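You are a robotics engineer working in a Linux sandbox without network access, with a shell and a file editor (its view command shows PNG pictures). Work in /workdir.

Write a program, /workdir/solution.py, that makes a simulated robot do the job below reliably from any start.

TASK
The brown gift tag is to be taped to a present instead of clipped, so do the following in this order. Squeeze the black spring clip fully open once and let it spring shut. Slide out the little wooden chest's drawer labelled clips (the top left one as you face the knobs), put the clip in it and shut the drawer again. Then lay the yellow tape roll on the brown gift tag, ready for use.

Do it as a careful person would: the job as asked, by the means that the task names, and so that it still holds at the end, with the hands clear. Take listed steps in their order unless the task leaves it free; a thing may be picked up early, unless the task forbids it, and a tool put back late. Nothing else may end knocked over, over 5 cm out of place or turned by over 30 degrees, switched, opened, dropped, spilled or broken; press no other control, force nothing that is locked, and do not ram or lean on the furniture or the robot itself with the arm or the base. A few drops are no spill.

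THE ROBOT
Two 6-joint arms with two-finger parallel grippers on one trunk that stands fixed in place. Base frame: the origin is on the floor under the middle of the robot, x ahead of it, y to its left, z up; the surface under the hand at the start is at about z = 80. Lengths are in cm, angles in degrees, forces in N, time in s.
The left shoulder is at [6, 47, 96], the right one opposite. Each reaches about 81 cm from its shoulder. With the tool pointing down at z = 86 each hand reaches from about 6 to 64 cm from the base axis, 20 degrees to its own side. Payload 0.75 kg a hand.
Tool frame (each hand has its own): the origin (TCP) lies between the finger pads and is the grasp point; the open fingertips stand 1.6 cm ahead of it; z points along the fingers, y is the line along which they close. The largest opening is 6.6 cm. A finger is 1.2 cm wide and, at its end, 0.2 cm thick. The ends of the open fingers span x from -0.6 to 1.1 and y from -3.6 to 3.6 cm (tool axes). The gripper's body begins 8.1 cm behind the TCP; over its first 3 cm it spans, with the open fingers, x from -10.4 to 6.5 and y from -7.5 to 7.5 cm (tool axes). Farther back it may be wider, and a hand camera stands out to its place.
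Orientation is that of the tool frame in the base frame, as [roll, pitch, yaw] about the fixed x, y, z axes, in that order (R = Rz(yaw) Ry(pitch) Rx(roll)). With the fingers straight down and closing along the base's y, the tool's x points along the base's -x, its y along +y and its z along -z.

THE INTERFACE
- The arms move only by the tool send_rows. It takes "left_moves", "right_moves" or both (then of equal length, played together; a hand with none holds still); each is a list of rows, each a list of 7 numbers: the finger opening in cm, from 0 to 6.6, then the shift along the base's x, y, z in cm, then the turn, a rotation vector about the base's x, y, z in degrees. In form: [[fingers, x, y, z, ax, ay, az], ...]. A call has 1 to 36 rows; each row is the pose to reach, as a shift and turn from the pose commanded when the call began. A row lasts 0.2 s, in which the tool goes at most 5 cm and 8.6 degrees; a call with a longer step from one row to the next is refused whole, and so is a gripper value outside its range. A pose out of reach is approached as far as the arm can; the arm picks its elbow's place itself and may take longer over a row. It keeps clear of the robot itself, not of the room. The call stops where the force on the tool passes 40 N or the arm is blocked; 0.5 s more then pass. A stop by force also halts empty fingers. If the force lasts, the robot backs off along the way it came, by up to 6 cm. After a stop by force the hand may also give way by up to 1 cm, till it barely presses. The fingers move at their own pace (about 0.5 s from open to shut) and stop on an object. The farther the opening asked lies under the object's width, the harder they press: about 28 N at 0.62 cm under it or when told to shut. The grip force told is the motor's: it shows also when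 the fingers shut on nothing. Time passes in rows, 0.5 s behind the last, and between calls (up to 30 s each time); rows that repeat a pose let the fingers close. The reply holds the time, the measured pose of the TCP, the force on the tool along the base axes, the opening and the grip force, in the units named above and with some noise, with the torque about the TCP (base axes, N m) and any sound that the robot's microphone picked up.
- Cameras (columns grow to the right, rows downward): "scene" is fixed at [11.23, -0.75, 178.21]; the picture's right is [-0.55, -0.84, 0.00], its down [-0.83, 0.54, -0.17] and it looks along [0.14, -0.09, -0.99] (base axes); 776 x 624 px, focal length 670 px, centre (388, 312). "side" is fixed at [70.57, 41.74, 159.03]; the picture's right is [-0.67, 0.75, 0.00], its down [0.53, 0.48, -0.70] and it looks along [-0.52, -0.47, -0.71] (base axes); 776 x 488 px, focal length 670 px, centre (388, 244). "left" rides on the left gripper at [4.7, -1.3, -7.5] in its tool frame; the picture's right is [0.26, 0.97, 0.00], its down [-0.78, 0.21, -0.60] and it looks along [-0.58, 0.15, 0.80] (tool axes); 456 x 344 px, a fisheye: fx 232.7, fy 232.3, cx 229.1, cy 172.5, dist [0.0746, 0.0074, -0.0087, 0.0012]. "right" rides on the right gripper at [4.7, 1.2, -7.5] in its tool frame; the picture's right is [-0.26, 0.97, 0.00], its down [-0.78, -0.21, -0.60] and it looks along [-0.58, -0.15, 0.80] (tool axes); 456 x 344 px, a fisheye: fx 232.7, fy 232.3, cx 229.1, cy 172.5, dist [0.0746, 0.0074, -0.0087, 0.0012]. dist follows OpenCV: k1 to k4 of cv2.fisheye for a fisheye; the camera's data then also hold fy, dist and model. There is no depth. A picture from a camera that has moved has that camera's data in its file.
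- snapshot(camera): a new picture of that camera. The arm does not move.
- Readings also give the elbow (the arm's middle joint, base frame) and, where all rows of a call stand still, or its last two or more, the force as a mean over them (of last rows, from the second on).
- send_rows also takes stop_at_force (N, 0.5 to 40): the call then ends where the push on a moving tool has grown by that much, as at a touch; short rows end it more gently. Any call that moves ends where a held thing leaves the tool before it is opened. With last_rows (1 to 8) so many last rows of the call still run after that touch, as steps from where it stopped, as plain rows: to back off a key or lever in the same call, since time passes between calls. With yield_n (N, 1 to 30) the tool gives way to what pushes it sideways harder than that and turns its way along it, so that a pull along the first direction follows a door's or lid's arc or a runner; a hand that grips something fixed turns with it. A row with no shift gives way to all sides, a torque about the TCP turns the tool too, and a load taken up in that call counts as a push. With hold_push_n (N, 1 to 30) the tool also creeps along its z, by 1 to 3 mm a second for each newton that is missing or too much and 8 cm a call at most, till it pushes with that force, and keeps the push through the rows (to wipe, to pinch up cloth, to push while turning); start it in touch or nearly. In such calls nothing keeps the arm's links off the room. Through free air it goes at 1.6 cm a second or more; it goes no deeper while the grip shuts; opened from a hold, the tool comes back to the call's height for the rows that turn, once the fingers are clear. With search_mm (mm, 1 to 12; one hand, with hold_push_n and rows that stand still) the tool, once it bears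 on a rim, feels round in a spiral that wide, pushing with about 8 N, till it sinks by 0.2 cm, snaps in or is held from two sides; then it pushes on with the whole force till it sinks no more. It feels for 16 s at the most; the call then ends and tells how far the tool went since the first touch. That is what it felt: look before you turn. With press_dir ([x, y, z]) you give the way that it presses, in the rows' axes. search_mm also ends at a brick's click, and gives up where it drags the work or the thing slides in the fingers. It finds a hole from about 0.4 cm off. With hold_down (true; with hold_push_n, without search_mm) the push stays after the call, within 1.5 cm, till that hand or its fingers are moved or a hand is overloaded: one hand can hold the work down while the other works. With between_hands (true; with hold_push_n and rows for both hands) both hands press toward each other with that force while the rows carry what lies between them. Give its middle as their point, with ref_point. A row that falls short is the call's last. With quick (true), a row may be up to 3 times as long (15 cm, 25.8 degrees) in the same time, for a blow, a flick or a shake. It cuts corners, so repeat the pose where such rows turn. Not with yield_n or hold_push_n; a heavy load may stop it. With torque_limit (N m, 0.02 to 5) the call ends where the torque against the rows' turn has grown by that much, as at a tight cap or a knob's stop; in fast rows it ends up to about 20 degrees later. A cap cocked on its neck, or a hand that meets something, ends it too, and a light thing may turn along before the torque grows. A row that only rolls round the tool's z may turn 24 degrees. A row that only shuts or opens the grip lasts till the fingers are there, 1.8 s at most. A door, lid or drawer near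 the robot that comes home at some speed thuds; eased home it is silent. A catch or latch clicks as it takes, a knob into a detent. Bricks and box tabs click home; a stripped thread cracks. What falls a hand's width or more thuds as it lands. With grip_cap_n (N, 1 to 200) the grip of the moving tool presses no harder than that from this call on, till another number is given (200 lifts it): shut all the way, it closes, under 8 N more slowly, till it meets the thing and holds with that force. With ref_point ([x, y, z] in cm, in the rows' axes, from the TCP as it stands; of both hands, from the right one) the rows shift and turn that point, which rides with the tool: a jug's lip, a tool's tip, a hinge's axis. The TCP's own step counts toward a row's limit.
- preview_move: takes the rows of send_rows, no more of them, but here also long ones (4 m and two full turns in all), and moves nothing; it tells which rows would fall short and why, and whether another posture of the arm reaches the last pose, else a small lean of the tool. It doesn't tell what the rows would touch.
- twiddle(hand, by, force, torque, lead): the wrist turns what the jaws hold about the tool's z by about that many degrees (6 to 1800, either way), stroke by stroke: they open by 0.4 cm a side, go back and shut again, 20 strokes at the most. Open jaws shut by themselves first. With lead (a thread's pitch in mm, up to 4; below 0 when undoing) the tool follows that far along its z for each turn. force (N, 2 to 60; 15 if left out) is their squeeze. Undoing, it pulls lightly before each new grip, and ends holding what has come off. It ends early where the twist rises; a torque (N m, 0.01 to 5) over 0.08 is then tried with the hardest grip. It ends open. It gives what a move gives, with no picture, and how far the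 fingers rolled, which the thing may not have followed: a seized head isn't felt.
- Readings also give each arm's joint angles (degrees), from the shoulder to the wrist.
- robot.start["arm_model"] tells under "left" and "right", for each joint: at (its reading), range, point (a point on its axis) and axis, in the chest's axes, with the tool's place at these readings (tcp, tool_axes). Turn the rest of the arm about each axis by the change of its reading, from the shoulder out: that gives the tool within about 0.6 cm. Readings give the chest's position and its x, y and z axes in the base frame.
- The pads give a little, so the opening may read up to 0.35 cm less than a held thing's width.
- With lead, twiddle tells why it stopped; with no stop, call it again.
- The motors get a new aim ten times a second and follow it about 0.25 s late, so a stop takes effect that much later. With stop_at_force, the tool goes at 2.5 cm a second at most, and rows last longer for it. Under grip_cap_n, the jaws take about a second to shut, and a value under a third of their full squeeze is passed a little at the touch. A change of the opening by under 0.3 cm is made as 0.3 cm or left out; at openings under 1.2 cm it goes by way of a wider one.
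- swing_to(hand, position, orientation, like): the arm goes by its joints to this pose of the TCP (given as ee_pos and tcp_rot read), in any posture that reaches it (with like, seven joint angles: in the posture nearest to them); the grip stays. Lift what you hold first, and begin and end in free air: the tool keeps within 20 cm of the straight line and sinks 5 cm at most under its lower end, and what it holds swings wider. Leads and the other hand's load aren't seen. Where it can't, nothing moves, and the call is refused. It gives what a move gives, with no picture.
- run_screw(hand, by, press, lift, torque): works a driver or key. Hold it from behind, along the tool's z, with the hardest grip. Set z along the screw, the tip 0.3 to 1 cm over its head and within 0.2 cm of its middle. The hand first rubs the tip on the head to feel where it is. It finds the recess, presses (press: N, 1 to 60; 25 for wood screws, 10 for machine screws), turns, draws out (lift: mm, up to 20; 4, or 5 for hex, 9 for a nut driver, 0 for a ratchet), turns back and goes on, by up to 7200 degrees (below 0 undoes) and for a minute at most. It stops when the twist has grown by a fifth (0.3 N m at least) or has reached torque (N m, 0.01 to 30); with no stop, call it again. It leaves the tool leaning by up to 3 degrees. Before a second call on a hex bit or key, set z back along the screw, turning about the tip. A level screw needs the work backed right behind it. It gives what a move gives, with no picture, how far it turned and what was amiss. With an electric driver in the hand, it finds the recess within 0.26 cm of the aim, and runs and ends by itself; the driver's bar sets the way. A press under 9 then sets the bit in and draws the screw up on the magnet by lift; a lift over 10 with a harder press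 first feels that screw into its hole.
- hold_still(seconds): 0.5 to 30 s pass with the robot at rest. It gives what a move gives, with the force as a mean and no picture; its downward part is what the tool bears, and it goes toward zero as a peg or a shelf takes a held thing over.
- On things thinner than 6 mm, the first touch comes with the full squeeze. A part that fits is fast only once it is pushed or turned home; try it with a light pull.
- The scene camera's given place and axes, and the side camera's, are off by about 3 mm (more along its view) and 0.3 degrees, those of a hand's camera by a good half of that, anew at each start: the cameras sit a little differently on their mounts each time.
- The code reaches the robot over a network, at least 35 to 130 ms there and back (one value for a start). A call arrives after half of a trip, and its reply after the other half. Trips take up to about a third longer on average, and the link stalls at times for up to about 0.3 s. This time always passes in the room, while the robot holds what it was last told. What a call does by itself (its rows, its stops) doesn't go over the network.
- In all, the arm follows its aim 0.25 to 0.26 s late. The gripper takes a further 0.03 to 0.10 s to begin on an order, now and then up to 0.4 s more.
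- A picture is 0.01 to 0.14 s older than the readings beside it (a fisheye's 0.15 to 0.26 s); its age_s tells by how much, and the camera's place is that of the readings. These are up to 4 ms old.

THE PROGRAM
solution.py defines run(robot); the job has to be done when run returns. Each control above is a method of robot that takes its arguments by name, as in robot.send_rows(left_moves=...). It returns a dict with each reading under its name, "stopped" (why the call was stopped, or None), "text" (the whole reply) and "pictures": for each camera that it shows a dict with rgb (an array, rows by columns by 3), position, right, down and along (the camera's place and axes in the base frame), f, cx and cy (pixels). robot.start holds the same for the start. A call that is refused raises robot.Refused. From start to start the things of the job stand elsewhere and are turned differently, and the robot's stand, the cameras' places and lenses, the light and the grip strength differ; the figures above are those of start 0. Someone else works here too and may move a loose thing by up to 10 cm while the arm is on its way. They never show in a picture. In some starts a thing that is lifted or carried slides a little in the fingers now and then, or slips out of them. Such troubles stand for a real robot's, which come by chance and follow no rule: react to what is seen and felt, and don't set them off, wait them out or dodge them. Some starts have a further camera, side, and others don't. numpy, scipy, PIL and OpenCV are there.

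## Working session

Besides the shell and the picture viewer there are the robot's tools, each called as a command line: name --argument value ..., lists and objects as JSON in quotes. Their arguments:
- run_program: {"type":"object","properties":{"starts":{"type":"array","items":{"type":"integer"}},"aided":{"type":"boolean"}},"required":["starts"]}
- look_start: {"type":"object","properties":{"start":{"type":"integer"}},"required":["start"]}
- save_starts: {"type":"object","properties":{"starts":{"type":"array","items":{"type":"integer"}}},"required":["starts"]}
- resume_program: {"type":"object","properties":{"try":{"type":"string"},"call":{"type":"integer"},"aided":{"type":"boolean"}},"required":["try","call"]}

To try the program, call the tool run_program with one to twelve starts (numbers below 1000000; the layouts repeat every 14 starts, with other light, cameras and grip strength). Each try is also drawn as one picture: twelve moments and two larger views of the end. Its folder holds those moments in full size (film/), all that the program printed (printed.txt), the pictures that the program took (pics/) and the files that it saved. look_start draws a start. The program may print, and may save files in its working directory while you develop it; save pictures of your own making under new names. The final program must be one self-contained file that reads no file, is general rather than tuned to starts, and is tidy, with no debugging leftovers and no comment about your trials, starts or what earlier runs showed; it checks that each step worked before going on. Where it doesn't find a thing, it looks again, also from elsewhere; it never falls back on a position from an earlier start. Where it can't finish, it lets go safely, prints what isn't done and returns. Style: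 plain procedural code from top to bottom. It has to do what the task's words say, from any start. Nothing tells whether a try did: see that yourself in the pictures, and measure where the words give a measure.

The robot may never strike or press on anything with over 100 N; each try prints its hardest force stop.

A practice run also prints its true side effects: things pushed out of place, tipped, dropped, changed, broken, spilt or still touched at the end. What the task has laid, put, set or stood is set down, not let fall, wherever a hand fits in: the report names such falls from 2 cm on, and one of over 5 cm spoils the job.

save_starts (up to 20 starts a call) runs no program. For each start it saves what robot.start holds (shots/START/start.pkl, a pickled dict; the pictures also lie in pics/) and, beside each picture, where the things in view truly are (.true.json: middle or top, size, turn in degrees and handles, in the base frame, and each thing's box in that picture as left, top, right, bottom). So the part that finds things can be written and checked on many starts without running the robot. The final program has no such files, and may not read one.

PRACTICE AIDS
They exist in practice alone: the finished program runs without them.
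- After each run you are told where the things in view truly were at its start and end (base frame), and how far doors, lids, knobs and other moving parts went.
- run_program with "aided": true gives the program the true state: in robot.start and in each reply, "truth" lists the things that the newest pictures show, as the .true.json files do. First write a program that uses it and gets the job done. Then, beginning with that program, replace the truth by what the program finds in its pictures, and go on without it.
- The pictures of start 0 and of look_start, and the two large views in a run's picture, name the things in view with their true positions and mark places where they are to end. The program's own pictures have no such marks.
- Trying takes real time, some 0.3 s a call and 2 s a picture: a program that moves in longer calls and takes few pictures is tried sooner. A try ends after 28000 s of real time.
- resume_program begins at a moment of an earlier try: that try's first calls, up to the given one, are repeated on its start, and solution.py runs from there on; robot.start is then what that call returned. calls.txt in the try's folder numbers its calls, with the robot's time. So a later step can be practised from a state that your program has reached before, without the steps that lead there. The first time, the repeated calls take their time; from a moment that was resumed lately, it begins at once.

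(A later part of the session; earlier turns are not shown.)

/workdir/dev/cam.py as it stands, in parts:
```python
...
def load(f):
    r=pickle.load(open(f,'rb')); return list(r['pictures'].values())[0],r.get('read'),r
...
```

run_program --starts '[200,201,202,203,204,205,206,207,208,209,210,211]'

```text
start 200: the program ran to its end; ended at 248 s after 134 calls; force stops 0; side effects: none; picture: runs/023_start200/film.png
truly, at the start (base frame, cm): spring clip jaw middle [29.1, 21.0, 81.2], turned to -0.0 degrees (shut 0.0, open 28.0); clips drawer middle [56.6, 5.8, 90.9], slid to 0.0 (shut 0.0, open 10.5); spring clip middle [29.1, 21.0, 80.6], turned -90.0 degrees; yellow paper tape roll middle [35.0, -2.4, 80.7], turned 61.0 degrees; kraft gift tag middle [29.0, 21.0, 80.0], turned -90.0 degrees; wiping cloth middle [34.3, -32.7, 80.3], its own corners [[23.6, -23.0, 80.4], [24.4, -42.7, 80.3], [44.3, -42.0, 80.3], [43.5, -22.3, 80.4]], 100% lying open; scrap dish middle [52.5, 18.5, 81.5], turned -90.0 degrees; blocks drawer middle [56.6, 5.8, 83.0], slid to 0.0 (shut 0.0, open 10.5); buttons drawer middle [56.6, -5.0, 90.9], slid to 0.0 (shut 0.0, open 10.5)
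truly, at the end (base frame, cm): spring clip jaw middle [57.5, 5.8, 90.2], turned to -0.0 degrees (shut 0.0, open 28.0); clips drawer middle [56.6, 5.7, 90.9], slid to -0.0 (shut 0.0, open 10.5); spring clip middle [57.5, 5.8, 89.6], turned -74.0 degrees; yellow paper tape roll middle [28.9, 21.1, 80.8], turned 72.0 degrees; kraft gift tag middle [29.0, 21.0, 80.0], turned -90.0 degrees; wiping cloth middle [34.3, -32.7, 80.3], its own corners [[23.6, -23.0, 80.4], [24.4, -42.7, 80.3], [44.3, -42.0, 80.3], [43.5, -22.3, 80.4]], 100% lying open; big acorn mask middle [52.2, 52.5, 80.2], turned -80.0 degrees; bent tweezers middle [57.7, 33.3, 81.0], turned 7.0 degrees; tweezers leg middle [57.3, 33.9, 80.7], turned to -0.0 degrees (shut 0.0, open 4.0); leaf card middle [58.0, 51.1, 80.2], turned -80.0 degrees; scrap dish middle [52.5, 18.5, 81.5], turned -90.0 degrees; thread drawer middle [56.6, -15.9, 90.9], slid to 0.0 (shut 0.0, open 10.5)
truly, parts that move: spring clip jaw turns from 0 (shut) to 28 (open) degrees: -0 at the start, -0 to 28 on the way, -0 at the end; clips drawer slides from 0 (shut) to 105 (open) mm: 0 at the start, 0 to 102.9 on the way, -0 at the end; blocks drawer slides from 0 (shut) to 105 (open) mm: 0 at the start, 0 to 0 on the way, 0 at the end; buttons drawer slides from 0 (shut) to 105 (open) mm: 0 at the start, 0 to 0 on the way, 0 at the end; tweezers leg turns from 0 (shut) to 4 (open) degrees: -0 at the start, -0 to -0 on the way, -0 at the end; thread drawer slides from 0 (shut) to 105 (open) mm: 0 at the start, 0 to 0 on the way, 0 at the end; magnets drawer slides from 0 (shut) to 105 (open) mm: 0 at the start, 0 to 0 on the way, 0 at the end; masks drawer slides from 0 (shut) to 105 (open) mm: 0 at the start, 0 to 0 on the way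, 0 at the end
The job is done.

start 201: the program ran to its end; ended at 276 s after 148 calls; force stops 0; side effects: none; picture: runs/023_start201/film.png
truly, at the start (base frame, cm): spring clip jaw middle [34.1, 21.0, 81.2], turned to -0.0 degrees (shut 0.0, open 28.0); clips drawer middle [61.6, 5.8, 90.9], slid to 0.0 (shut 0.0, open 10.5); spring clip middle [34.1, 21.0, 80.6], turned -90.0 degrees; yellow paper tape roll middle [37.3, -8.2, 80.7], turned -109.0 degrees; kraft gift tag middle [34.0, 21.0, 80.0], turned -90.0 degrees; buttons drawer middle [61.6, -5.0, 90.9], slid to 0.0 (shut 0.0, open 10.5); thread drawer middle [61.6, -15.8, 90.9], slid to 0.0 (shut 0.0, open 10.5); scrap dish middle [57.5, 18.5, 81.5], turned -90.0 degrees; wiping cloth middle [39.3, -32.7, 80.3], its own corners [[28.6, -23.0, 80.4], [29.4, -42.8, 80.3], [49.3, -42.0, 80.3], [48.5, -22.3, 80.4]], 100% lying open
truly, at the end (base frame, cm): spring clip jaw middle [62.2, 4.6, 90.2], turned to -0.0 degrees (shut 0.0, open 28.0); clips drawer middle [61.6, 5.7, 90.9], slid to -0.0 (shut 0.0, open 10.5); spring clip middle [62.2, 4.6, 89.6], turned -104.0 degrees; yellow paper tape roll middle [33.9, 21.0, 80.8], turned -92.0 degrees; kraft gift tag middle [34.1, 21.0, 80.0], turned -90.0 degrees; wiping cloth middle [39.3, -32.7, 80.3], its own corners [[28.6, -23.0, 80.4], [29.4, -42.8, 80.3], [49.3, -42.0, 80.3], [48.5, -22.3, 80.4]], 100% lying open; bent tweezers middle [62.7, 33.3, 81.0], turned 7.0 degrees; tweezers leg middle [62.3, 33.9, 80.7], turned to -0.0 degrees (shut 0.0, open 4.0)
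truly, parts that move: spring clip jaw turns from 0 (shut) to 28 (open) degrees: -0 at the start, -0 to 28 on the way, -0 at the end; clips drawer slides from 0 (shut) to 105 (open) mm: 0 at the start, 0 to 102.6 on the way, -0 at the end; buttons drawer slides from 0 (shut) to 105 (open) mm: 0 at the start, 0 to 0 on the way, 0 at the end; thread drawer slides from 0 (shut) to 105 (open) mm: 0 at the start, 0 to 0 on the way, 0 at the end; tweezers leg turns from 0 (shut) to 4 (open) degrees: -0 at the start, -0 to -0 on the way, -0 at the end; magnets drawer slides from 0 (shut) to 105 (open) mm: 0 at the start, 0 to 0 on the way, 0 at the end; blocks drawer slides from 0 (shut) to 105 (open) mm: 0 at the start, 0 to 0 on the way, 0 at the end; masks drawer slides from 0 (shut) to 105 (open) mm: 0 at the start, 0 to 0 on the way, 0 at the end
The job is done.

start 202: the program ran to its end; ended at 298 s after 163 calls; force stops 0; side effects: none; picture: runs/023_start202/film.png
truly, at the start (base frame, cm): spring clip jaw middle [34.1, 16.0, 81.2], turned to -0.0 degrees (shut 0.0, open 28.0); clips drawer middle [61.6, 0.8, 90.9], slid to 0.0 (shut 0.0, open 10.5); spring clip middle [34.1, 16.0, 80.6], turned -90.0 degrees; yellow paper tape roll middle [29.1, -11.6, 80.7], turned -164.0 degrees; kraft gift tag middle [34.0, 16.0, 80.0], turned -90.0 degrees; buttons drawer middle [61.6, -10.0, 90.9], slid to 0.0 (shut 0.0, open 10.5); thread drawer middle [61.6, -20.8, 90.9], slid to 0.0 (shut 0.0, open 10.5)
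truly, at the end (base frame, cm): spring clip jaw middle [62.4, -1.2, 90.2], turned to -0.0 degrees (shut 0.0, open 28.0); clips drawer middle [61.6, 0.8, 90.9], slid to -0.0 (shut 0.0, open 10.5); spring clip middle [62.4, -1.2, 89.6], turned -93.0 degrees; yellow paper tape roll middle [34.0, 15.9, 80.8], turned -154.0 degrees; kraft gift tag middle [34.0, 16.0, 80.0], turned -90.0 degrees; wiping cloth middle [39.3, -37.7, 80.3], its own corners [[28.6, -28.0, 80.4], [29.4, -47.7, 80.3], [49.3, -47.0, 80.3], [48.5, -27.3, 80.4]], 100% lying open; big acorn mask middle [57.2, 47.5, 80.2], turned -80.0 degrees; slim acorn mask middle [59.7, 46.8, 80.2], turned -80.0 degrees; round acorn mask middle [60.9, 45.1, 80.2], turned -80.0 degrees; thread drawer middle [61.6, -20.8, 90.9], slid to 0.0 (shut 0.0, open 10.5); leaf card middle [63.0, 46.1, 80.2], turned -80.0 degrees
truly, parts that move: spring clip jaw turns from 0 (shut) to 28 (open) degrees: -0 at the start, -0 to 28 on the way, -0 at the end; clips drawer slides from 0 (shut) to 105 (open) mm: 0 at the start, 0 to 102.5 on the way, -0 at the end; buttons drawer slides from 0 (shut) to 105 (open) mm: 0 at the start, 0 to 0 on the way, 0 at the end; thread drawer slides from 0 (shut) to 105 (open) mm: 0 at the start, 0 to 0 on the way, 0 at the end; blocks drawer slides from 0 (shut) to 105 (open) mm: 0 at the start, 0 to 0 on the way, 0 at the end; magnets drawer slides from 0 (shut) to 105 (open) mm: 0 at the start, 0 to 0 on the way, 0 at the end; masks drawer slides from 0 (shut) to 105 (open) mm: 0 at the start, 0 to 0 on the way, 0 at the end; tweezers leg turns from 0 (shut) to 4 (open) degrees: -0 at the start, -0 to -0 on the way, -0 at the end
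While laying the tape on the tag: the left hand cannot get at the tape.
The job is done.

start 203: the program ran to its end; ended at 257 s after 139 calls; force stops 0; side effects: none; picture: runs/023_start203/film.png
truly, at the start (base frame, cm): spring clip jaw middle [29.1, 26.0, 81.2], turned to -0.0 degrees (shut 0.0, open 28.0); clips drawer middle [56.6, 10.8, 90.9], slid to 0.0 (shut 0.0, open 10.5); spring clip middle [29.1, 26.0, 80.6], turned -90.0 degrees; yellow paper tape roll middle [43.9, -2.6, 80.7], turned 106.0 degrees; kraft gift tag middle [29.0, 26.0, 80.0], turned -90.0 degrees; wiping cloth middle [34.3, -27.7, 80.3], its own corners [[23.6, -18.0, 80.4], [24.4, -37.7, 80.3], [44.3, -37.0, 80.3], [43.5, -17.3, 80.4]], 100% lying open; scrap dish middle [52.5, 23.5, 81.5], turned -90.0 degrees; buttons drawer middle [56.6, 0.0, 90.9], slid to 0.0 (shut 0.0, open 10.5); blocks drawer middle [56.6, 10.8, 83.0], slid to 0.0 (shut 0.0, open 10.5)
truly, at the end (base frame, cm): spring clip jaw middle [57.7, 9.9, 90.2], turned to -0.0 degrees (shut 0.0, open 28.0); clips drawer middle [56.7, 10.7, 90.9], slid to -0.0 (shut 0.0, open 10.5); spring clip middle [57.7, 9.9, 89.6], turned -105.0 degrees; yellow paper tape roll middle [28.8, 26.1, 80.8], turned 110.0 degrees; kraft gift tag middle [29.0, 26.0, 80.0], turned -90.0 degrees; wiping cloth middle [34.3, -27.7, 80.3], its own corners [[23.6, -18.0, 80.4], [24.4, -37.7, 80.3], [44.3, -37.0, 80.3], [43.5, -17.3, 80.4]], 100% lying open; bent tweezers middle [57.7, 38.3, 81.0], turned 7.0 degrees; big acorn mask middle [52.2, 57.5, 80.2], turned -80.0 degrees; tweezers leg middle [57.3, 38.9, 80.7], turned to -0.0 degrees (shut 0.0, open 4.0); scrap dish middle [52.5, 23.5, 81.5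], turned -90.0 degrees; round acorn mask middle [55.9, 55.1, 80.2], turned -80.0 degrees; beech leaf mask middle [58.4, 53.2, 80.2], turned -80.0 degrees; leaf card middle [58.0, 56.1, 80.2], turned -80.0 degrees; birch leaf mask middle [59.0, 57.2, 80.2], turned -80.0 degrees; woodgrain stamp middle [62.0, 33.2, 80.4], turned -87.0 degrees
truly, parts that move: spring clip jaw turns from 0 (shut) to 28 (open) degrees: -0 at the start, -0 to 28 on the way, -0 at the end; clips drawer slides from 0 (shut) to 105 (open) mm: 0 at the start, 0 to 103.4 on the way, -0 at the end; buttons drawer slides from 0 (shut) to 105 (open) mm: 0 at the start, 0 to 0 on the way, 0 at the end; blocks drawer slides from 0 (shut) to 105 (open) mm: 0 at the start, 0 to 0 on the way, 0 at the end; tweezers leg turns from 0 (shut) to 4 (open) degrees: -0 at the start, -0 to -0 on the way, -0 at the end; thread drawer slides from 0 (shut) to 105 (open) mm: 0 at the start, 0 to 0.2 on the way, 0.2 at the end; magnets drawer slides from 0 (shut) to 105 (open) mm: 0 at the start, 0 to 0 on the way, 0 at the end; masks drawer slides from 0 (shut) to 105 (open) mm: 0 at the start, 0 to 0 on the way, 0 at the end
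The job is done.

start 204: the program ran to its end; ended at 235 s after 129 calls; force stops 0; side effects: none; picture: runs/023_start204/film.png
truly, at the start (base frame, cm): spring clip jaw middle [29.1, 26.0, 81.2], turned to -0.0 degrees (shut 0.0, open 28.0); clips drawer middle [56.6, 10.8, 90.9], slid to 0.0 (shut 0.0, open 10.5); spring clip middle [29.1, 26.0, 80.6], turned -90.0 degrees; yellow paper tape roll middle [37.2, -5.9, 80.7], turned -154.0 degrees; kraft gift tag middle [29.0, 26.0, 80.0], turned -90.0 degrees; wiping cloth middle [34.3, -27.7, 80.3], its own corners [[23.6, -18.0, 80.4], [24.4, -37.7, 80.3], [44.3, -37.0, 80.3], [43.5, -17.3, 80.4]], 100% lying open; scrap dish middle [52.5, 23.5, 81.5], turned -90.0 degrees; buttons drawer middle [56.6, 0.0, 90.9], slid to 0.0 (shut 0.0, open 10.5); blocks drawer middle [56.6, 10.8, 83.0], slid to 0.0 (shut 0.0, open 10.5)
truly, at the end (base frame, cm): spring clip jaw middle [57.3, 9.8, 90.2], turned to -0.0 degrees (shut 0.0, open 28.0); clips drawer middle [56.5, 10.7, 90.9], slid to -0.0 (shut 0.0, open 10.5); yellow paper tape roll middle [28.7, 26.0, 80.8], turned -144.0 degrees; kraft gift tag middle [29.0, 26.0, 80.0], turned -90.0 degrees; wiping cloth middle [34.3, -27.7, 80.3], its own corners [[23.6, -18.0, 80.4], [24.4, -37.7, 80.3], [44.3, -37.0, 80.3], [43.5, -17.3, 80.4]], 100% lying open; bent tweezers middle [57.7, 38.3, 81.0], turned 7.0 degrees; tweezers leg middle [57.3, 38.9, 80.7], turned to -0.0 degrees (shut 0.0, open 4.0); scrap dish middle [52.5, 23.5, 81.5], turned -90.0 degrees; leaf card middle [58.0, 56.1, 80.2], turned -80.0 degrees; woodgrain stamp middle [62.0, 33.2, 80.4], turned -87.0 degrees; birch leaf mask middle [59.0, 57.2, 80.2],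 turned -80.0 degrees
truly, parts that move: spring clip jaw turns from 0 (shut) to 28 (open) degrees: -0 at the start, -0 to 28 on the way, -0 at the end; clips drawer slides from 0 (shut) to 105 (open) mm: 0 at the start, 0 to 103.4 on the way, -0 at the end; buttons drawer slides from 0 (shut) to 105 (open) mm: 0 at the start, 0 to 0 on the way, 0 at the end; blocks drawer slides from 0 (shut) to 105 (open) mm: 0 at the start, 0 to 0 on the way, 0 at the end; tweezers leg turns from 0 (shut) to 4 (open) degrees: -0 at the start, -0 to -0 on the way, -0 at the end; thread drawer slides from 0 (shut) to 105 (open) mm: 0 at the start, 0 to 0 on the way, 0 at the end; magnets drawer slides from 0 (shut) to 105 (open) mm: 0 at the start, 0 to 0 on the way, 0 at the end; masks drawer slides from 0 (shut) to 105 (open) mm: 0 at the start, 0 to 0 on the way, 0 at the end
The job is done.

start 205: the program ran to its end; ended at 239 s after 133 calls; force stops 0; side effects: none; picture: runs/023_start205/film.png
truly, at the start (base frame, cm): spring clip jaw middle [34.1, 26.0, 81.2], turned to -0.0 degrees (shut 0.0, open 28.0); clips drawer middle [61.6, 10.8, 90.9], slid to 0.0 (shut 0.0, open 10.5); spring clip middle [34.1, 26.0, 80.6], turned -90.0 degrees; yellow paper tape roll middle [43.3, -0.3, 80.7], turned -104.0 degrees; kraft gift tag middle [34.0, 26.0, 80.0], turned -90.0 degrees; wiping cloth middle [39.3, -27.7, 80.3], its own corners [[28.6, -18.0, 80.4], [29.4, -37.7, 80.3], [49.3, -37.0, 80.3], [48.5, -17.3, 80.4]], 100% lying open; scrap dish middle [57.5, 23.5, 81.5], turned -90.0 degrees
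truly, at the end (base frame, cm): spring clip jaw middle [66.6, 10.5, 90.2], turned to -0.0 degrees (shut 0.0, open 28.0); clips drawer middle [61.6, 10.8, 90.9], slid to -0.0 (shut 0.0, open 10.5); spring clip middle [66.6, 10.5, 89.6], turned -105.0 degrees; yellow paper tape roll middle [34.1, 26.2, 80.8], turned -94.0 degrees; kraft gift tag middle [34.0, 26.2, 80.0], turned -90.0 degrees; wiping cloth middle [39.3, -27.7, 80.3], its own corners [[28.6, -18.0, 80.4], [29.4, -37.7, 80.3], [49.3, -37.0, 80.3], [48.5, -17.3, 80.4]], 100% lying open; bent tweezers middle [62.7, 38.3, 81.0], turned 7.0 degrees; scrap dish middle [57.5, 23.5, 81.5], turned -90.0 degrees; tweezers leg middle [62.3, 38.9, 80.7], turned to -0.0 degrees (shut 0.0, open 4.0)
truly, parts that move: spring clip jaw turns from 0 (shut) to 28 (open) degrees: -0 at the start, -0 to 28 on the way, -0 at the end; clips drawer slides from 0 (shut) to 105 (open) mm: 0 at the start, 0 to 105 on the way, -0 at the end; tweezers leg turns from 0 (shut) to 4 (open) degrees: -0 at the start, -0 to -0 on the way, -0 at the end; buttons drawer slides from 0 (shut) to 105 (open) mm: 0 at the start, 0 to 0 on the way, 0 at the end; thread drawer slides from 0 (shut) to 105 (open) mm: 0 at the start, 0 to 0 on the way, 0 at the end; magnets drawer slides from 0 (shut) to 105 (open) mm: 0 at the start, 0 to 0 on the way, 0 at the end; masks drawer slides from 0 (shut) to 105 (open) mm: 0 at the start, 0 to 0 on the way, 0 at the end; blocks drawer slides from 0 (shut) to 105 (open) mm: 0 at the start, 0 to 0 on the way, 0 at the end
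The job is done.

start 206: the program ran to its end; ended at 283 s after 155 calls; force stops 0; side effects: none; picture: runs/023_start206/film.png
truly, at the start (base frame, cm): spring clip jaw middle [29.1, 21.0, 81.2], turned to -0.0 degrees (shut 0.0, open 28.0); clips drawer middle [56.6, 5.8, 90.9], slid to 0.0 (shut 0.0, open 10.5); spring clip middle [29.1, 21.0, 80.6], turned -90.0 degrees; inside of the clips drawer top [58.6, 5.8, 89.1], turned -90.0 degrees; yellow paper tape roll middle [44.4, -9.5, 80.7], turned 138.0 degrees; kraft gift tag middle [29.0, 21.0, 80.0], turned -90.0 degrees; buttons drawer middle [56.6, -5.0, 90.9], slid to 0.0 (shut 0.0, open 10.5); thread drawer middle [56.6, -15.8, 90.9], slid to 0.0 (shut 0.0, open 10.5); scrap dish middle [52.5, 18.5, 81.5], turned -90.0 degrees; little drawer chest middle [59.0, -5.0, 88.2], turned -90.0 degrees; wiping cloth middle [34.3, -32.7, 80.3], its own corners [[23.6, -23.0, 80.4], [24.4, -42.7, 80.3], [44.3, -42.0, 80.3], [43.5, -22.3, 80.4]], 100% lying open; magnets drawer middle [56.6, -5.0, 83.0], slid to 0.0 (shut 0.0, open 10.5); masks drawer middle [56.6, -15.8, 83.0], slid to 0.0 (shut 0.0, open 10.5); blocks drawer middle [56.6, 5.8, 83.0], slid to 0.0 (shut 0.0, open 10.5)
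truly, at the end (base frame, cm): spring clip jaw middle [57.3, 5.7, 90.2], turned to -0.0 degrees (shut 0.0, open 28.0); clips drawer middle [56.5, 5.7, 90.9], slid to -0.0 (shut 0.0, open 10.5); spring clip middle [57.3, 5.7, 89.6], turned -76.0 degrees; yellow paper tape roll middle [28.9, 20.5, 80.8], turned 139.0 degrees; kraft gift tag middle [29.1, 20.6, 80.0], turned -90.0 degrees; wiping cloth middle [34.3, -32.7, 80.3], its own corners [[23.6, -23.0, 80.4], [24.4, -42.7, 80.3], [44.3, -42.0, 80.3], [43.5, -22.3, 80.4]], 100% lying open; bent tweezers middle [57.7, 33.3, 81.0], turned 7.0 degrees; tweezers leg middle [57.3, 33.9, 80.7], turned to -0.0 degrees (shut 0.0, open 4.0); beech leaf mask middle [58.4, 48.2, 80.2], turned -80.0 degrees; leaf card middle [58.0, 51.1, 80.2], turned -80.0 degrees; thread drawer middle [56.6, -15.8, 90.9], slid to 0.0 (shut 0.0, open 10.5); scrap dish middle [52.5, 18.5, 81.5], turned -90.0 degrees
truly, parts that move: spring clip jaw turns from 0 (shut) to 28 (open) degrees: -0 at the start, -0 to 28 on the way, -0 at the end; clips drawer slides from 0 (shut) to 105 (open) mm: 0 at the start, 0 to 103.9 on the way, -0 at the end; buttons drawer slides from 0 (shut) to 105 (open) mm: 0 at the start, 0 to 0 on the way, 0 at the end; thread drawer slides from 0 (shut) to 105 (open) mm: 0 at the start, 0 to 0 on the way, 0 at the end; magnets drawer slides from 0 (shut) to 105 (open) mm: 0 at the start, 0 to 0 on the way, 0 at the end; masks drawer slides from 0 (shut) to 105 (open) mm: 0 at the start, 0 to 0 on the way, 0 at the end; blocks drawer slides from 0 (shut) to 105 (open) mm: 0 at the start, 0 to 0 on the way, 0 at the end; tweezers leg turns from 0 (shut) to 4 (open) degrees: -0 at the start, -0 to -0 on the way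, -0 at the end
The job is done.

start 207: the program ran to its end; ended at 263 s after 139 calls; force stops 0; side effects: none; picture: runs/023_start207/film.png
truly, at the start (base frame, cm): spring clip jaw middle [29.1, 16.0, 81.2], turned to -0.0 degrees (shut 0.0, open 28.0); clips drawer middle [56.6, 0.8, 90.9], slid to 0.0 (shut 0.0, open 10.5); spring clip middle [29.1, 16.0, 80.6], turned -90.0 degrees; yellow paper tape roll middle [23.8, -6.9, 80.7], turned 12.0 degrees; kraft gift tag middle [29.0, 16.0, 80.0], turned -90.0 degrees; buttons drawer middle [56.6, -10.0, 90.9], slid to 0.0 (shut 0.0, open 10.5); thread drawer middle [56.6, -20.8, 90.9], slid to 0.0 (shut 0.0, open 10.5); little drawer chest middle [59.0, -10.0, 88.2], turned -90.0 degrees; magnets drawer middle [56.6, -10.0, 83.0], slid to 0.0 (shut 0.0, open 10.5); scrap dish middle [52.5, 13.5, 81.5], turned -90.0 degrees; blocks drawer middle [56.6, 0.8, 83.0], slid to 0.0 (shut 0.0, open 10.5); masks drawer middle [56.6, -20.8, 83.0], slid to 0.0 (shut 0.0, open 10.5)
truly, at the end (base frame, cm): spring clip jaw middle [57.2, -0.6, 90.2], turned to -0.0 degrees (shut 0.0, open 28.0); clips drawer middle [56.6, 0.8, 90.9], slid to -0.0 (shut 0.0, open 10.5); spring clip middle [57.2, -0.6, 89.6], turned -105.0 degrees; yellow paper tape roll middle [28.9, 16.1, 80.8], turned 24.0 degrees; kraft gift tag middle [29.0, 16.0, 80.0], turned -90.0 degrees; wiping cloth middle [34.3, -37.7, 80.3], its own corners [[23.6, -28.0, 80.4], [24.4, -47.7, 80.3], [44.3, -47.0, 80.3], [43.5, -27.3, 80.4]], 100% lying open; big acorn mask middle [52.2, 47.5, 80.2], turned -80.0 degrees; round acorn mask middle [55.9, 45.1, 80.2], turned -80.0 degrees; leaf card middle [58.0, 46.1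, 80.2], turned -80.0 degrees; thread drawer middle [56.6, -20.8, 90.9], slid to 0.0 (shut 0.0, open 10.5); beech leaf mask middle [58.4, 43.2, 80.2], turned -80.0 degrees; bent tweezers middle [57.7, 28.3, 81.0], turned 7.0 degrees; tweezers leg middle [57.3, 28.9, 80.7], turned to -0.0 degrees (shut 0.0, open 4.0); masks drawer middle [56.6, -20.8, 83.0], slid to 0.0 (shut 0.0, open 10.5)
truly, parts that move: spring clip jaw turns from 0 (shut) to 28 (open) degrees: -0 at the start, -0 to 28 on the way, -0 at the end; clips drawer slides from 0 (shut) to 105 (open) mm: 0 at the start, 0 to 101.2 on the way, -0 at the end; buttons drawer slides from 0 (shut) to 105 (open) mm: 0 at the start, 0 to 0 on the way, 0 at the end; thread drawer slides from 0 (shut) to 105 (open) mm: 0 at the start, 0 to 0 on the way, 0 at the end; magnets drawer slides from 0 (shut) to 105 (open) mm: 0 at the start, 0 to 0 on the way, 0 at the end; blocks drawer slides from 0 (shut) to 105 (open) mm: 0 at the start, 0 to 0 on the way, 0 at the end; masks drawer slides from 0 (shut) to 105 (open) mm: 0 at the start, 0 to 0 on the way, 0 at the end; tweezers leg turns from 0 (shut) to 4 (open) degrees: -0 at the start, -0 to -0 on the way, -0 at the end
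The job is done.

start 208: the program ran to its end; ended at 262 s after 149 calls; force stops 0; side effects: none; picture: runs/023_start208/film.png
truly, at the start (base frame, cm): spring clip jaw middle [34.1, 21.0, 81.2], turned to -0.0 degrees (shut 0.0, open 28.0); clips drawer middle [61.6, 5.8, 90.9], slid to 0.0 (shut 0.0, open 10.5); spring clip middle [34.1, 21.0, 80.6], turned -90.0 degrees; yellow paper tape roll middle [38.9, -12.7, 80.7], turned 113.0 degrees; kraft gift tag middle [34.0, 21.0, 80.0], turned -90.0 degrees; wiping cloth middle [39.3, -32.7, 80.3], its own corners [[28.6, -23.0, 80.4], [29.4, -42.7, 80.3], [49.3, -42.0, 80.3], [48.5, -22.3, 80.4]], 100% lying open; scrap dish middle [57.5, 18.5, 81.5], turned -90.0 degrees
truly, at the end (base frame, cm): spring clip jaw middle [62.3, 5.6, 90.2], turned to -0.0 degrees (shut 0.0, open 28.0); clips drawer middle [61.5, 5.7, 90.9], slid to -0.0 (shut 0.0, open 10.5); yellow paper tape roll middle [34.2, 21.1, 80.8], turned 138.0 degrees; kraft gift tag middle [34.3, 21.1, 80.0], turned -90.0 degrees; wiping cloth middle [39.3, -32.7, 80.3], its own corners [[28.6, -23.0, 80.4], [29.4, -42.7, 80.3], [49.3, -42.0, 80.3], [48.5, -22.3, 80.4]], 100% lying open; big acorn mask middle [57.2, 52.5, 80.2], turned -80.0 degrees; round acorn mask middle [60.9, 50.1, 80.2], turned -80.0 degrees; bent tweezers middle [62.7, 33.3, 81.0], turned 7.0 degrees; tweezers leg middle [62.3, 33.9, 80.7], turned to -0.0 degrees (shut 0.0, open 4.0)
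truly, parts that move: spring clip jaw turns from 0 (shut) to 28 (open) degrees: -0 at the start, -0 to 28 on the way, -0 at the end; clips drawer slides from 0 (shut) to 105 (open) mm: 0 at the start, 0 to 100.1 on the way, -0 at the end; tweezers leg turns from 0 (shut) to 4 (open) degrees: -0 at the start, -0 to -0 on the way, -0 at the end; buttons drawer slides from 0 (shut) to 105 (open) mm: 0 at the start, 0 to 0 on the way, 0 at the end; thread drawer slides from 0 (shut) to 105 (open) mm: 0 at the start, 0 to 0 on the way, 0 at the end; magnets drawer slides from 0 (shut) to 105 (open) mm: 0 at the start, 0 to 0 on the way, 0 at the end; blocks drawer slides from 0 (shut) to 105 (open) mm: 0 at the start, 0 to 0 on the way, 0 at the end; masks drawer slides from 0 (shut) to 105 (open) mm: 0 at the start, 0 to 0 on the way, 0 at the end
The job is done.

start 209: the program ran to its end; ended at 270 s after 150 calls; force stops 0; side effects: none; picture: runs/023_start209/film.png
truly, at the start (base frame, cm): spring clip jaw middle [34.1, 21.0, 81.2], turned to -0.0 degrees (shut 0.0, open 28.0); clips drawer middle [61.6, 5.8, 90.9], slid to 0.0 (shut 0.0, open 10.5); spring clip middle [34.1, 21.0, 80.6], turned -90.0 degrees; yellow paper tape roll middle [50.0, -5.9, 80.7], turned 120.0 degrees; kraft gift tag middle [34.0, 21.0, 80.0], turned -90.0 degrees; buttons drawer middle [61.6, -5.0, 90.9], slid to 0.0 (shut 0.0, open 10.5); thread drawer middle [61.6, -15.8, 90.9], slid to 0.0 (shut 0.0, open 10.5); wiping cloth middle [39.3, -32.7, 80.3], its own corners [[28.6, -23.0, 80.4], [29.4, -42.7, 80.3], [49.3, -42.0, 80.3], [48.5, -22.3, 80.4]], 100% lying open; scrap dish middle [57.5, 18.5, 81.5], turned -90.0 degrees
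truly, at the end (base frame, cm): spring clip jaw middle [62.6, 4.5, 90.2], turned to -0.0 degrees (shut 0.0, open 28.0); clips drawer middle [61.6, 5.7, 90.9], slid to -0.0 (shut 0.0, open 10.5); spring clip middle [62.6, 4.5, 89.6], turned -75.0 degrees; yellow paper tape roll middle [33.8, 21.5, 80.8], turned 119.0 degrees; kraft gift tag middle [34.0, 21.4, 80.0], turned -90.0 degrees; wiping cloth middle [39.3, -32.7, 80.3], its own corners [[28.6, -23.0, 80.4], [29.4, -42.7, 80.3], [49.3, -42.0, 80.3], [48.5, -22.3, 80.4]], 100% lying open; bent tweezers middle [62.7, 33.3, 81.0], turned 7.0 degrees; tweezers leg middle [62.3, 33.9, 80.7], turned to -0.0 degrees (shut 0.0, open 4.0)
truly, parts that move: spring clip jaw turns from 0 (shut) to 28 (open) degrees: -0 at the start, -0 to 28 on the way, -0 at the end; clips drawer slides from 0 (shut) to 105 (open) mm: 0 at the start, 0 to 105 on the way, -0 at the end; buttons drawer slides from 0 (shut) to 105 (open) mm: 0 at the start, 0 to 0 on the way, 0 at the end; thread drawer slides from 0 (shut) to 105 (open) mm: 0 at the start, 0 to 0 on the way, 0 at the end; tweezers leg turns from 0 (shut) to 4 (open) degrees: -0 at the start, -0 to -0 on the way, -0 at the end; magnets drawer slides from 0 (shut) to 105 (open) mm: 0 at the start, 0 to 0 on the way, 0 at the end; masks drawer slides from 0 (shut) to 105 (open) mm: 0 at the start, 0 to 0 on the way, 0 at the end; blocks drawer slides from 0 (shut) to 105 (open) mm: 0 at the start, 0 to 0 on the way, 0 at the end
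The job is done.

start 210: the program ran to its end; ended at 272 s after 157 calls; force stops 0; side effects: none; picture: runs/023_start210/film.png
truly, at the start (base frame, cm): spring clip jaw middle [29.1, 16.0, 81.2], turned to -0.0 degrees (shut 0.0, open 28.0); clips drawer middle [56.6, 0.8, 90.9], slid to 0.0 (shut 0.0, open 10.5); spring clip middle [29.1, 16.0, 80.6], turned -90.0 degrees; yellow paper tape roll middle [27.0, -18.5, 80.7], turned -54.0 degrees; kraft gift tag middle [29.0, 16.0, 80.0], turned -90.0 degrees; buttons drawer middle [56.6, -10.0, 90.9], slid to 0.0 (shut 0.0, open 10.5); thread drawer middle [56.6, -20.8, 90.9], slid to 0.0 (shut 0.0, open 10.5); little drawer chest middle [59.0, -10.0, 88.2], turned -90.0 degrees; scrap dish middle [52.5, 13.5, 81.5], turned -90.0 degrees; magnets drawer middle [56.6, -10.0, 83.0], slid to 0.0 (shut 0.0, open 10.5); blocks drawer middle [56.6, 0.8, 83.0], slid to 0.0 (shut 0.0, open 10.5); masks drawer middle [56.6, -20.8, 83.0], slid to 0.0 (shut 0.0, open 10.5)
truly, at the end (base frame, cm): spring clip jaw middle [57.3, -0.5, 90.2], turned to -0.0 degrees (shut 0.0, open 28.0); clips drawer middle [56.6, 0.8, 90.9], slid to -0.0 (shut 0.0, open 10.5); spring clip middle [57.3, -0.5, 89.6], turned -105.0 degrees; yellow paper tape roll middle [28.9, 15.9, 80.8], turned -54.0 degrees; kraft gift tag middle [29.0, 16.0, 80.0], turned -90.0 degrees; wiping cloth middle [34.3, -37.7, 80.3], its own corners [[23.6, -28.0, 80.4], [24.4, -47.7, 80.3], [44.3, -47.0, 80.3], [43.5, -27.3, 80.4]], 100% lying open; thread drawer middle [56.6, -20.8, 90.9], slid to 0.0 (shut 0.0, open 10.5); leaf card middle [58.0, 46.1, 80.2], turned -80.0 degrees; bent tweezers middle [57.7, 28.3, 81.0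], turned 7.0 degrees; tweezers leg middle [57.3, 28.9, 80.7], turned to -0.0 degrees (shut 0.0, open 4.0)
truly, parts that move: spring clip jaw turns from 0 (shut) to 28 (open) degrees: -0 at the start, -0 to 28 on the way, -0 at the end; clips drawer slides from 0 (shut) to 105 (open) mm: 0 at the start, 0 to 102.4 on the way, -0 at the end; buttons drawer slides from 0 (shut) to 105 (open) mm: 0 at the start, 0 to 0 on the way, 0 at the end; thread drawer slides from 0 (shut) to 105 (open) mm: 0 at the start, 0 to 0 on the way, 0 at the end; magnets drawer slides from 0 (shut) to 105 (open) mm: 0 at the start, 0 to 0 on the way, 0 at the end; blocks drawer slides from 0 (shut) to 105 (open) mm: 0 at the start, 0 to 0 on the way, 0 at the end; masks drawer slides from 0 (shut) to 105 (open) mm: 0 at the start, 0 to 0 on the way, 0 at the end; tweezers leg turns from 0 (shut) to 4 (open) degrees: -0 at the start, -0 to -0 on the way, -0 at the end
The job is done.

start 211: the program ran to its end; ended at 234 s after 130 calls; force stops 0; side effects: none; picture: runs/023_start211/film.png
truly, at the start (base frame, cm): spring clip jaw middle [29.1, 21.0, 81.2], turned to -0.0 degrees (shut 0.0, open 28.0); clips drawer middle [56.6, 5.8, 90.9], slid to 0.0 (shut 0.0, open 10.5); spring clip middle [29.1, 21.0, 80.6], turned -90.0 degrees; yellow paper tape roll middle [28.4, 1.0, 80.7], turned -114.0 degrees; kraft gift tag middle [29.0, 21.0, 80.0], turned -90.0 degrees; wiping cloth middle [34.3, -32.7, 80.3], its own corners [[23.6, -23.0, 80.4], [24.4, -42.7, 80.3], [44.3, -42.0, 80.3], [43.5, -22.3, 80.4]], 100% lying open; scrap dish middle [52.5, 18.5, 81.5], turned -90.0 degrees; buttons drawer middle [56.6, -5.0, 90.9], slid to 0.0 (shut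 0.0, open 10.5); blocks drawer middle [56.6, 5.8, 83.0], slid to 0.0 (shut 0.0, open 10.5)
truly, at the end (base frame, cm): spring clip jaw middle [57.4, 5.8, 90.2], turned to -0.0 degrees (shut 0.0, open 28.0); clips drawer middle [56.6, 5.8, 90.9], slid to -0.0 (shut 0.0, open 10.5); spring clip middle [57.4, 5.8, 89.6], turned -76.0 degrees; yellow paper tape roll middle [28.8, 21.1, 80.8], turned -103.0 degrees; kraft gift tag middle [29.0, 21.0, 80.0], turned -90.0 degrees; wiping cloth middle [34.3, -32.7, 80.3], its own corners [[23.6, -23.0, 80.4], [24.4, -42.7, 80.3], [44.3, -42.0, 80.3], [43.5, -22.3, 80.4]], 100% lying open; big acorn mask middle [52.2, 52.5, 80.2], turned -80.0 degrees; slim acorn mask middle [54.7, 51.8, 80.2], turned -80.0 degrees; round acorn mask middle [55.9, 50.1, 80.2], turned -80.0 degrees; bent tweezers middle [57.7, 33.3, 81.0], turned 7.0 degrees; tweezers leg middle [57.3, 33.9, 80.7], turned to -0.0 degrees (shut 0.0, open 4.0); beech leaf mask middle [58.4, 48.2, 80.2], turned -80.0 degrees; leaf card middle [58.0, 51.1, 80.2], turned -80.0 degrees; birch leaf mask middle [59.0, 52.2, 80.2], turned -80.0 degrees; thread drawer middle [56.5, -15.7, 90.9], slid to 0.0 (shut 0.0, open 10.5); scrap dish middle [52.5, 18.5, 81.5], turned -90.0 degrees
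truly, parts that move: spring clip jaw turns from 0 (shut) to 28 (open) degrees: -0 at the start, -0 to 28 on the way, -0 at the end; clips drawer slides from 0 (shut) to 105 (open) mm: 0 at the start, 0 to 102.6 on the way, -0 at the end; buttons drawer slides from 0 (shut) to 105 (open) mm: 0 at the start, 0 to 0 on the way, 0 at the end; blocks drawer slides from 0 (shut) to 105 (open) mm: 0 at the start, 0 to 0 on the way, 0 at the end; tweezers leg turns from 0 (shut) to 4 (open) degrees: -0 at the start, -0 to -0 on the way, -0 at the end; thread drawer slides from 0 (shut) to 105 (open) mm: 0 at the start, 0 to 0 on the way, 0 at the end; magnets drawer slides from 0 (shut) to 105 (open) mm: 0 at the start, 0 to 0 on the way, 0 at the end; masks drawer slides from 0 (shut) to 105 (open) mm: 0 at the start, 0 to 0 on the way, 0 at the end
The job is done.
```

```bash
cd /workdir && cat > dev/ends.py <<'E'
import sys,glob,cv2,json,numpy as np
rows=[]
for d in sys.argv[1:]:
    fs=sorted(glob.glob(d+'/pics/*_scene.png')); tiles=[]
    lf=sorted(glob.glob(d+'/pics/*_left.png'))
    def crop(f):
        m=json.load(open(f[:-4]+'.json')); im=cv2.imread(f)
        R=np.array([m['right'],m['down'],m['along']]); 
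        X,Y=np.meshgrid(np.arange(66,22,-.3),np.arange(32,-22,-.3),indexing='ij')
        P=(np.stack([X,Y,X*0+84],-1)-m['position'])@R.T
        f_=m.get('f',670); return cv2.remap(im,np.float32(f_*P[...,0]/P[...,2]+m['cx']),np.float32(f_*P[...,1]/P[...,2]+m['cy']),cv2.INTER_CUBIC)
    ims=[crop(f) for f in fs]
    # the picture with the darkest drawer region, and the last one
    k=int(np.argmax([(im[35:75].max(2)<60).sum() if i>1 else -1 for i,im in enumerate(ims)]))
    t=np.hstack([ims[k],ims[-1]]); cv2.putText(t,d.split('start')[-1],(2,12),0,.45,(0,0,255),1); rows.append(t)
while len(rows)%3: rows.append(rows[0]*0)
cv2.imwrite('dev/v.png',np.vstack([np.hstack(rows[i:i+3]) for i in range(0,len(rows),3)]))
E
cat runs/023_start200/pics/000_scene.json | head -c 400; python dev/ends.py runs/023_*
```

```text
{"position": [12.35, -0.29, 180.5], "right": [0.5706, -0.8212, 0.0], "down": [-0.8037, -0.5585, -0.2054], "along": [0.1687, 0.1172, -0.9787], "f": 837.9, "cx": 388.0, "cy": 312.0, "age_s": 0.03}
```

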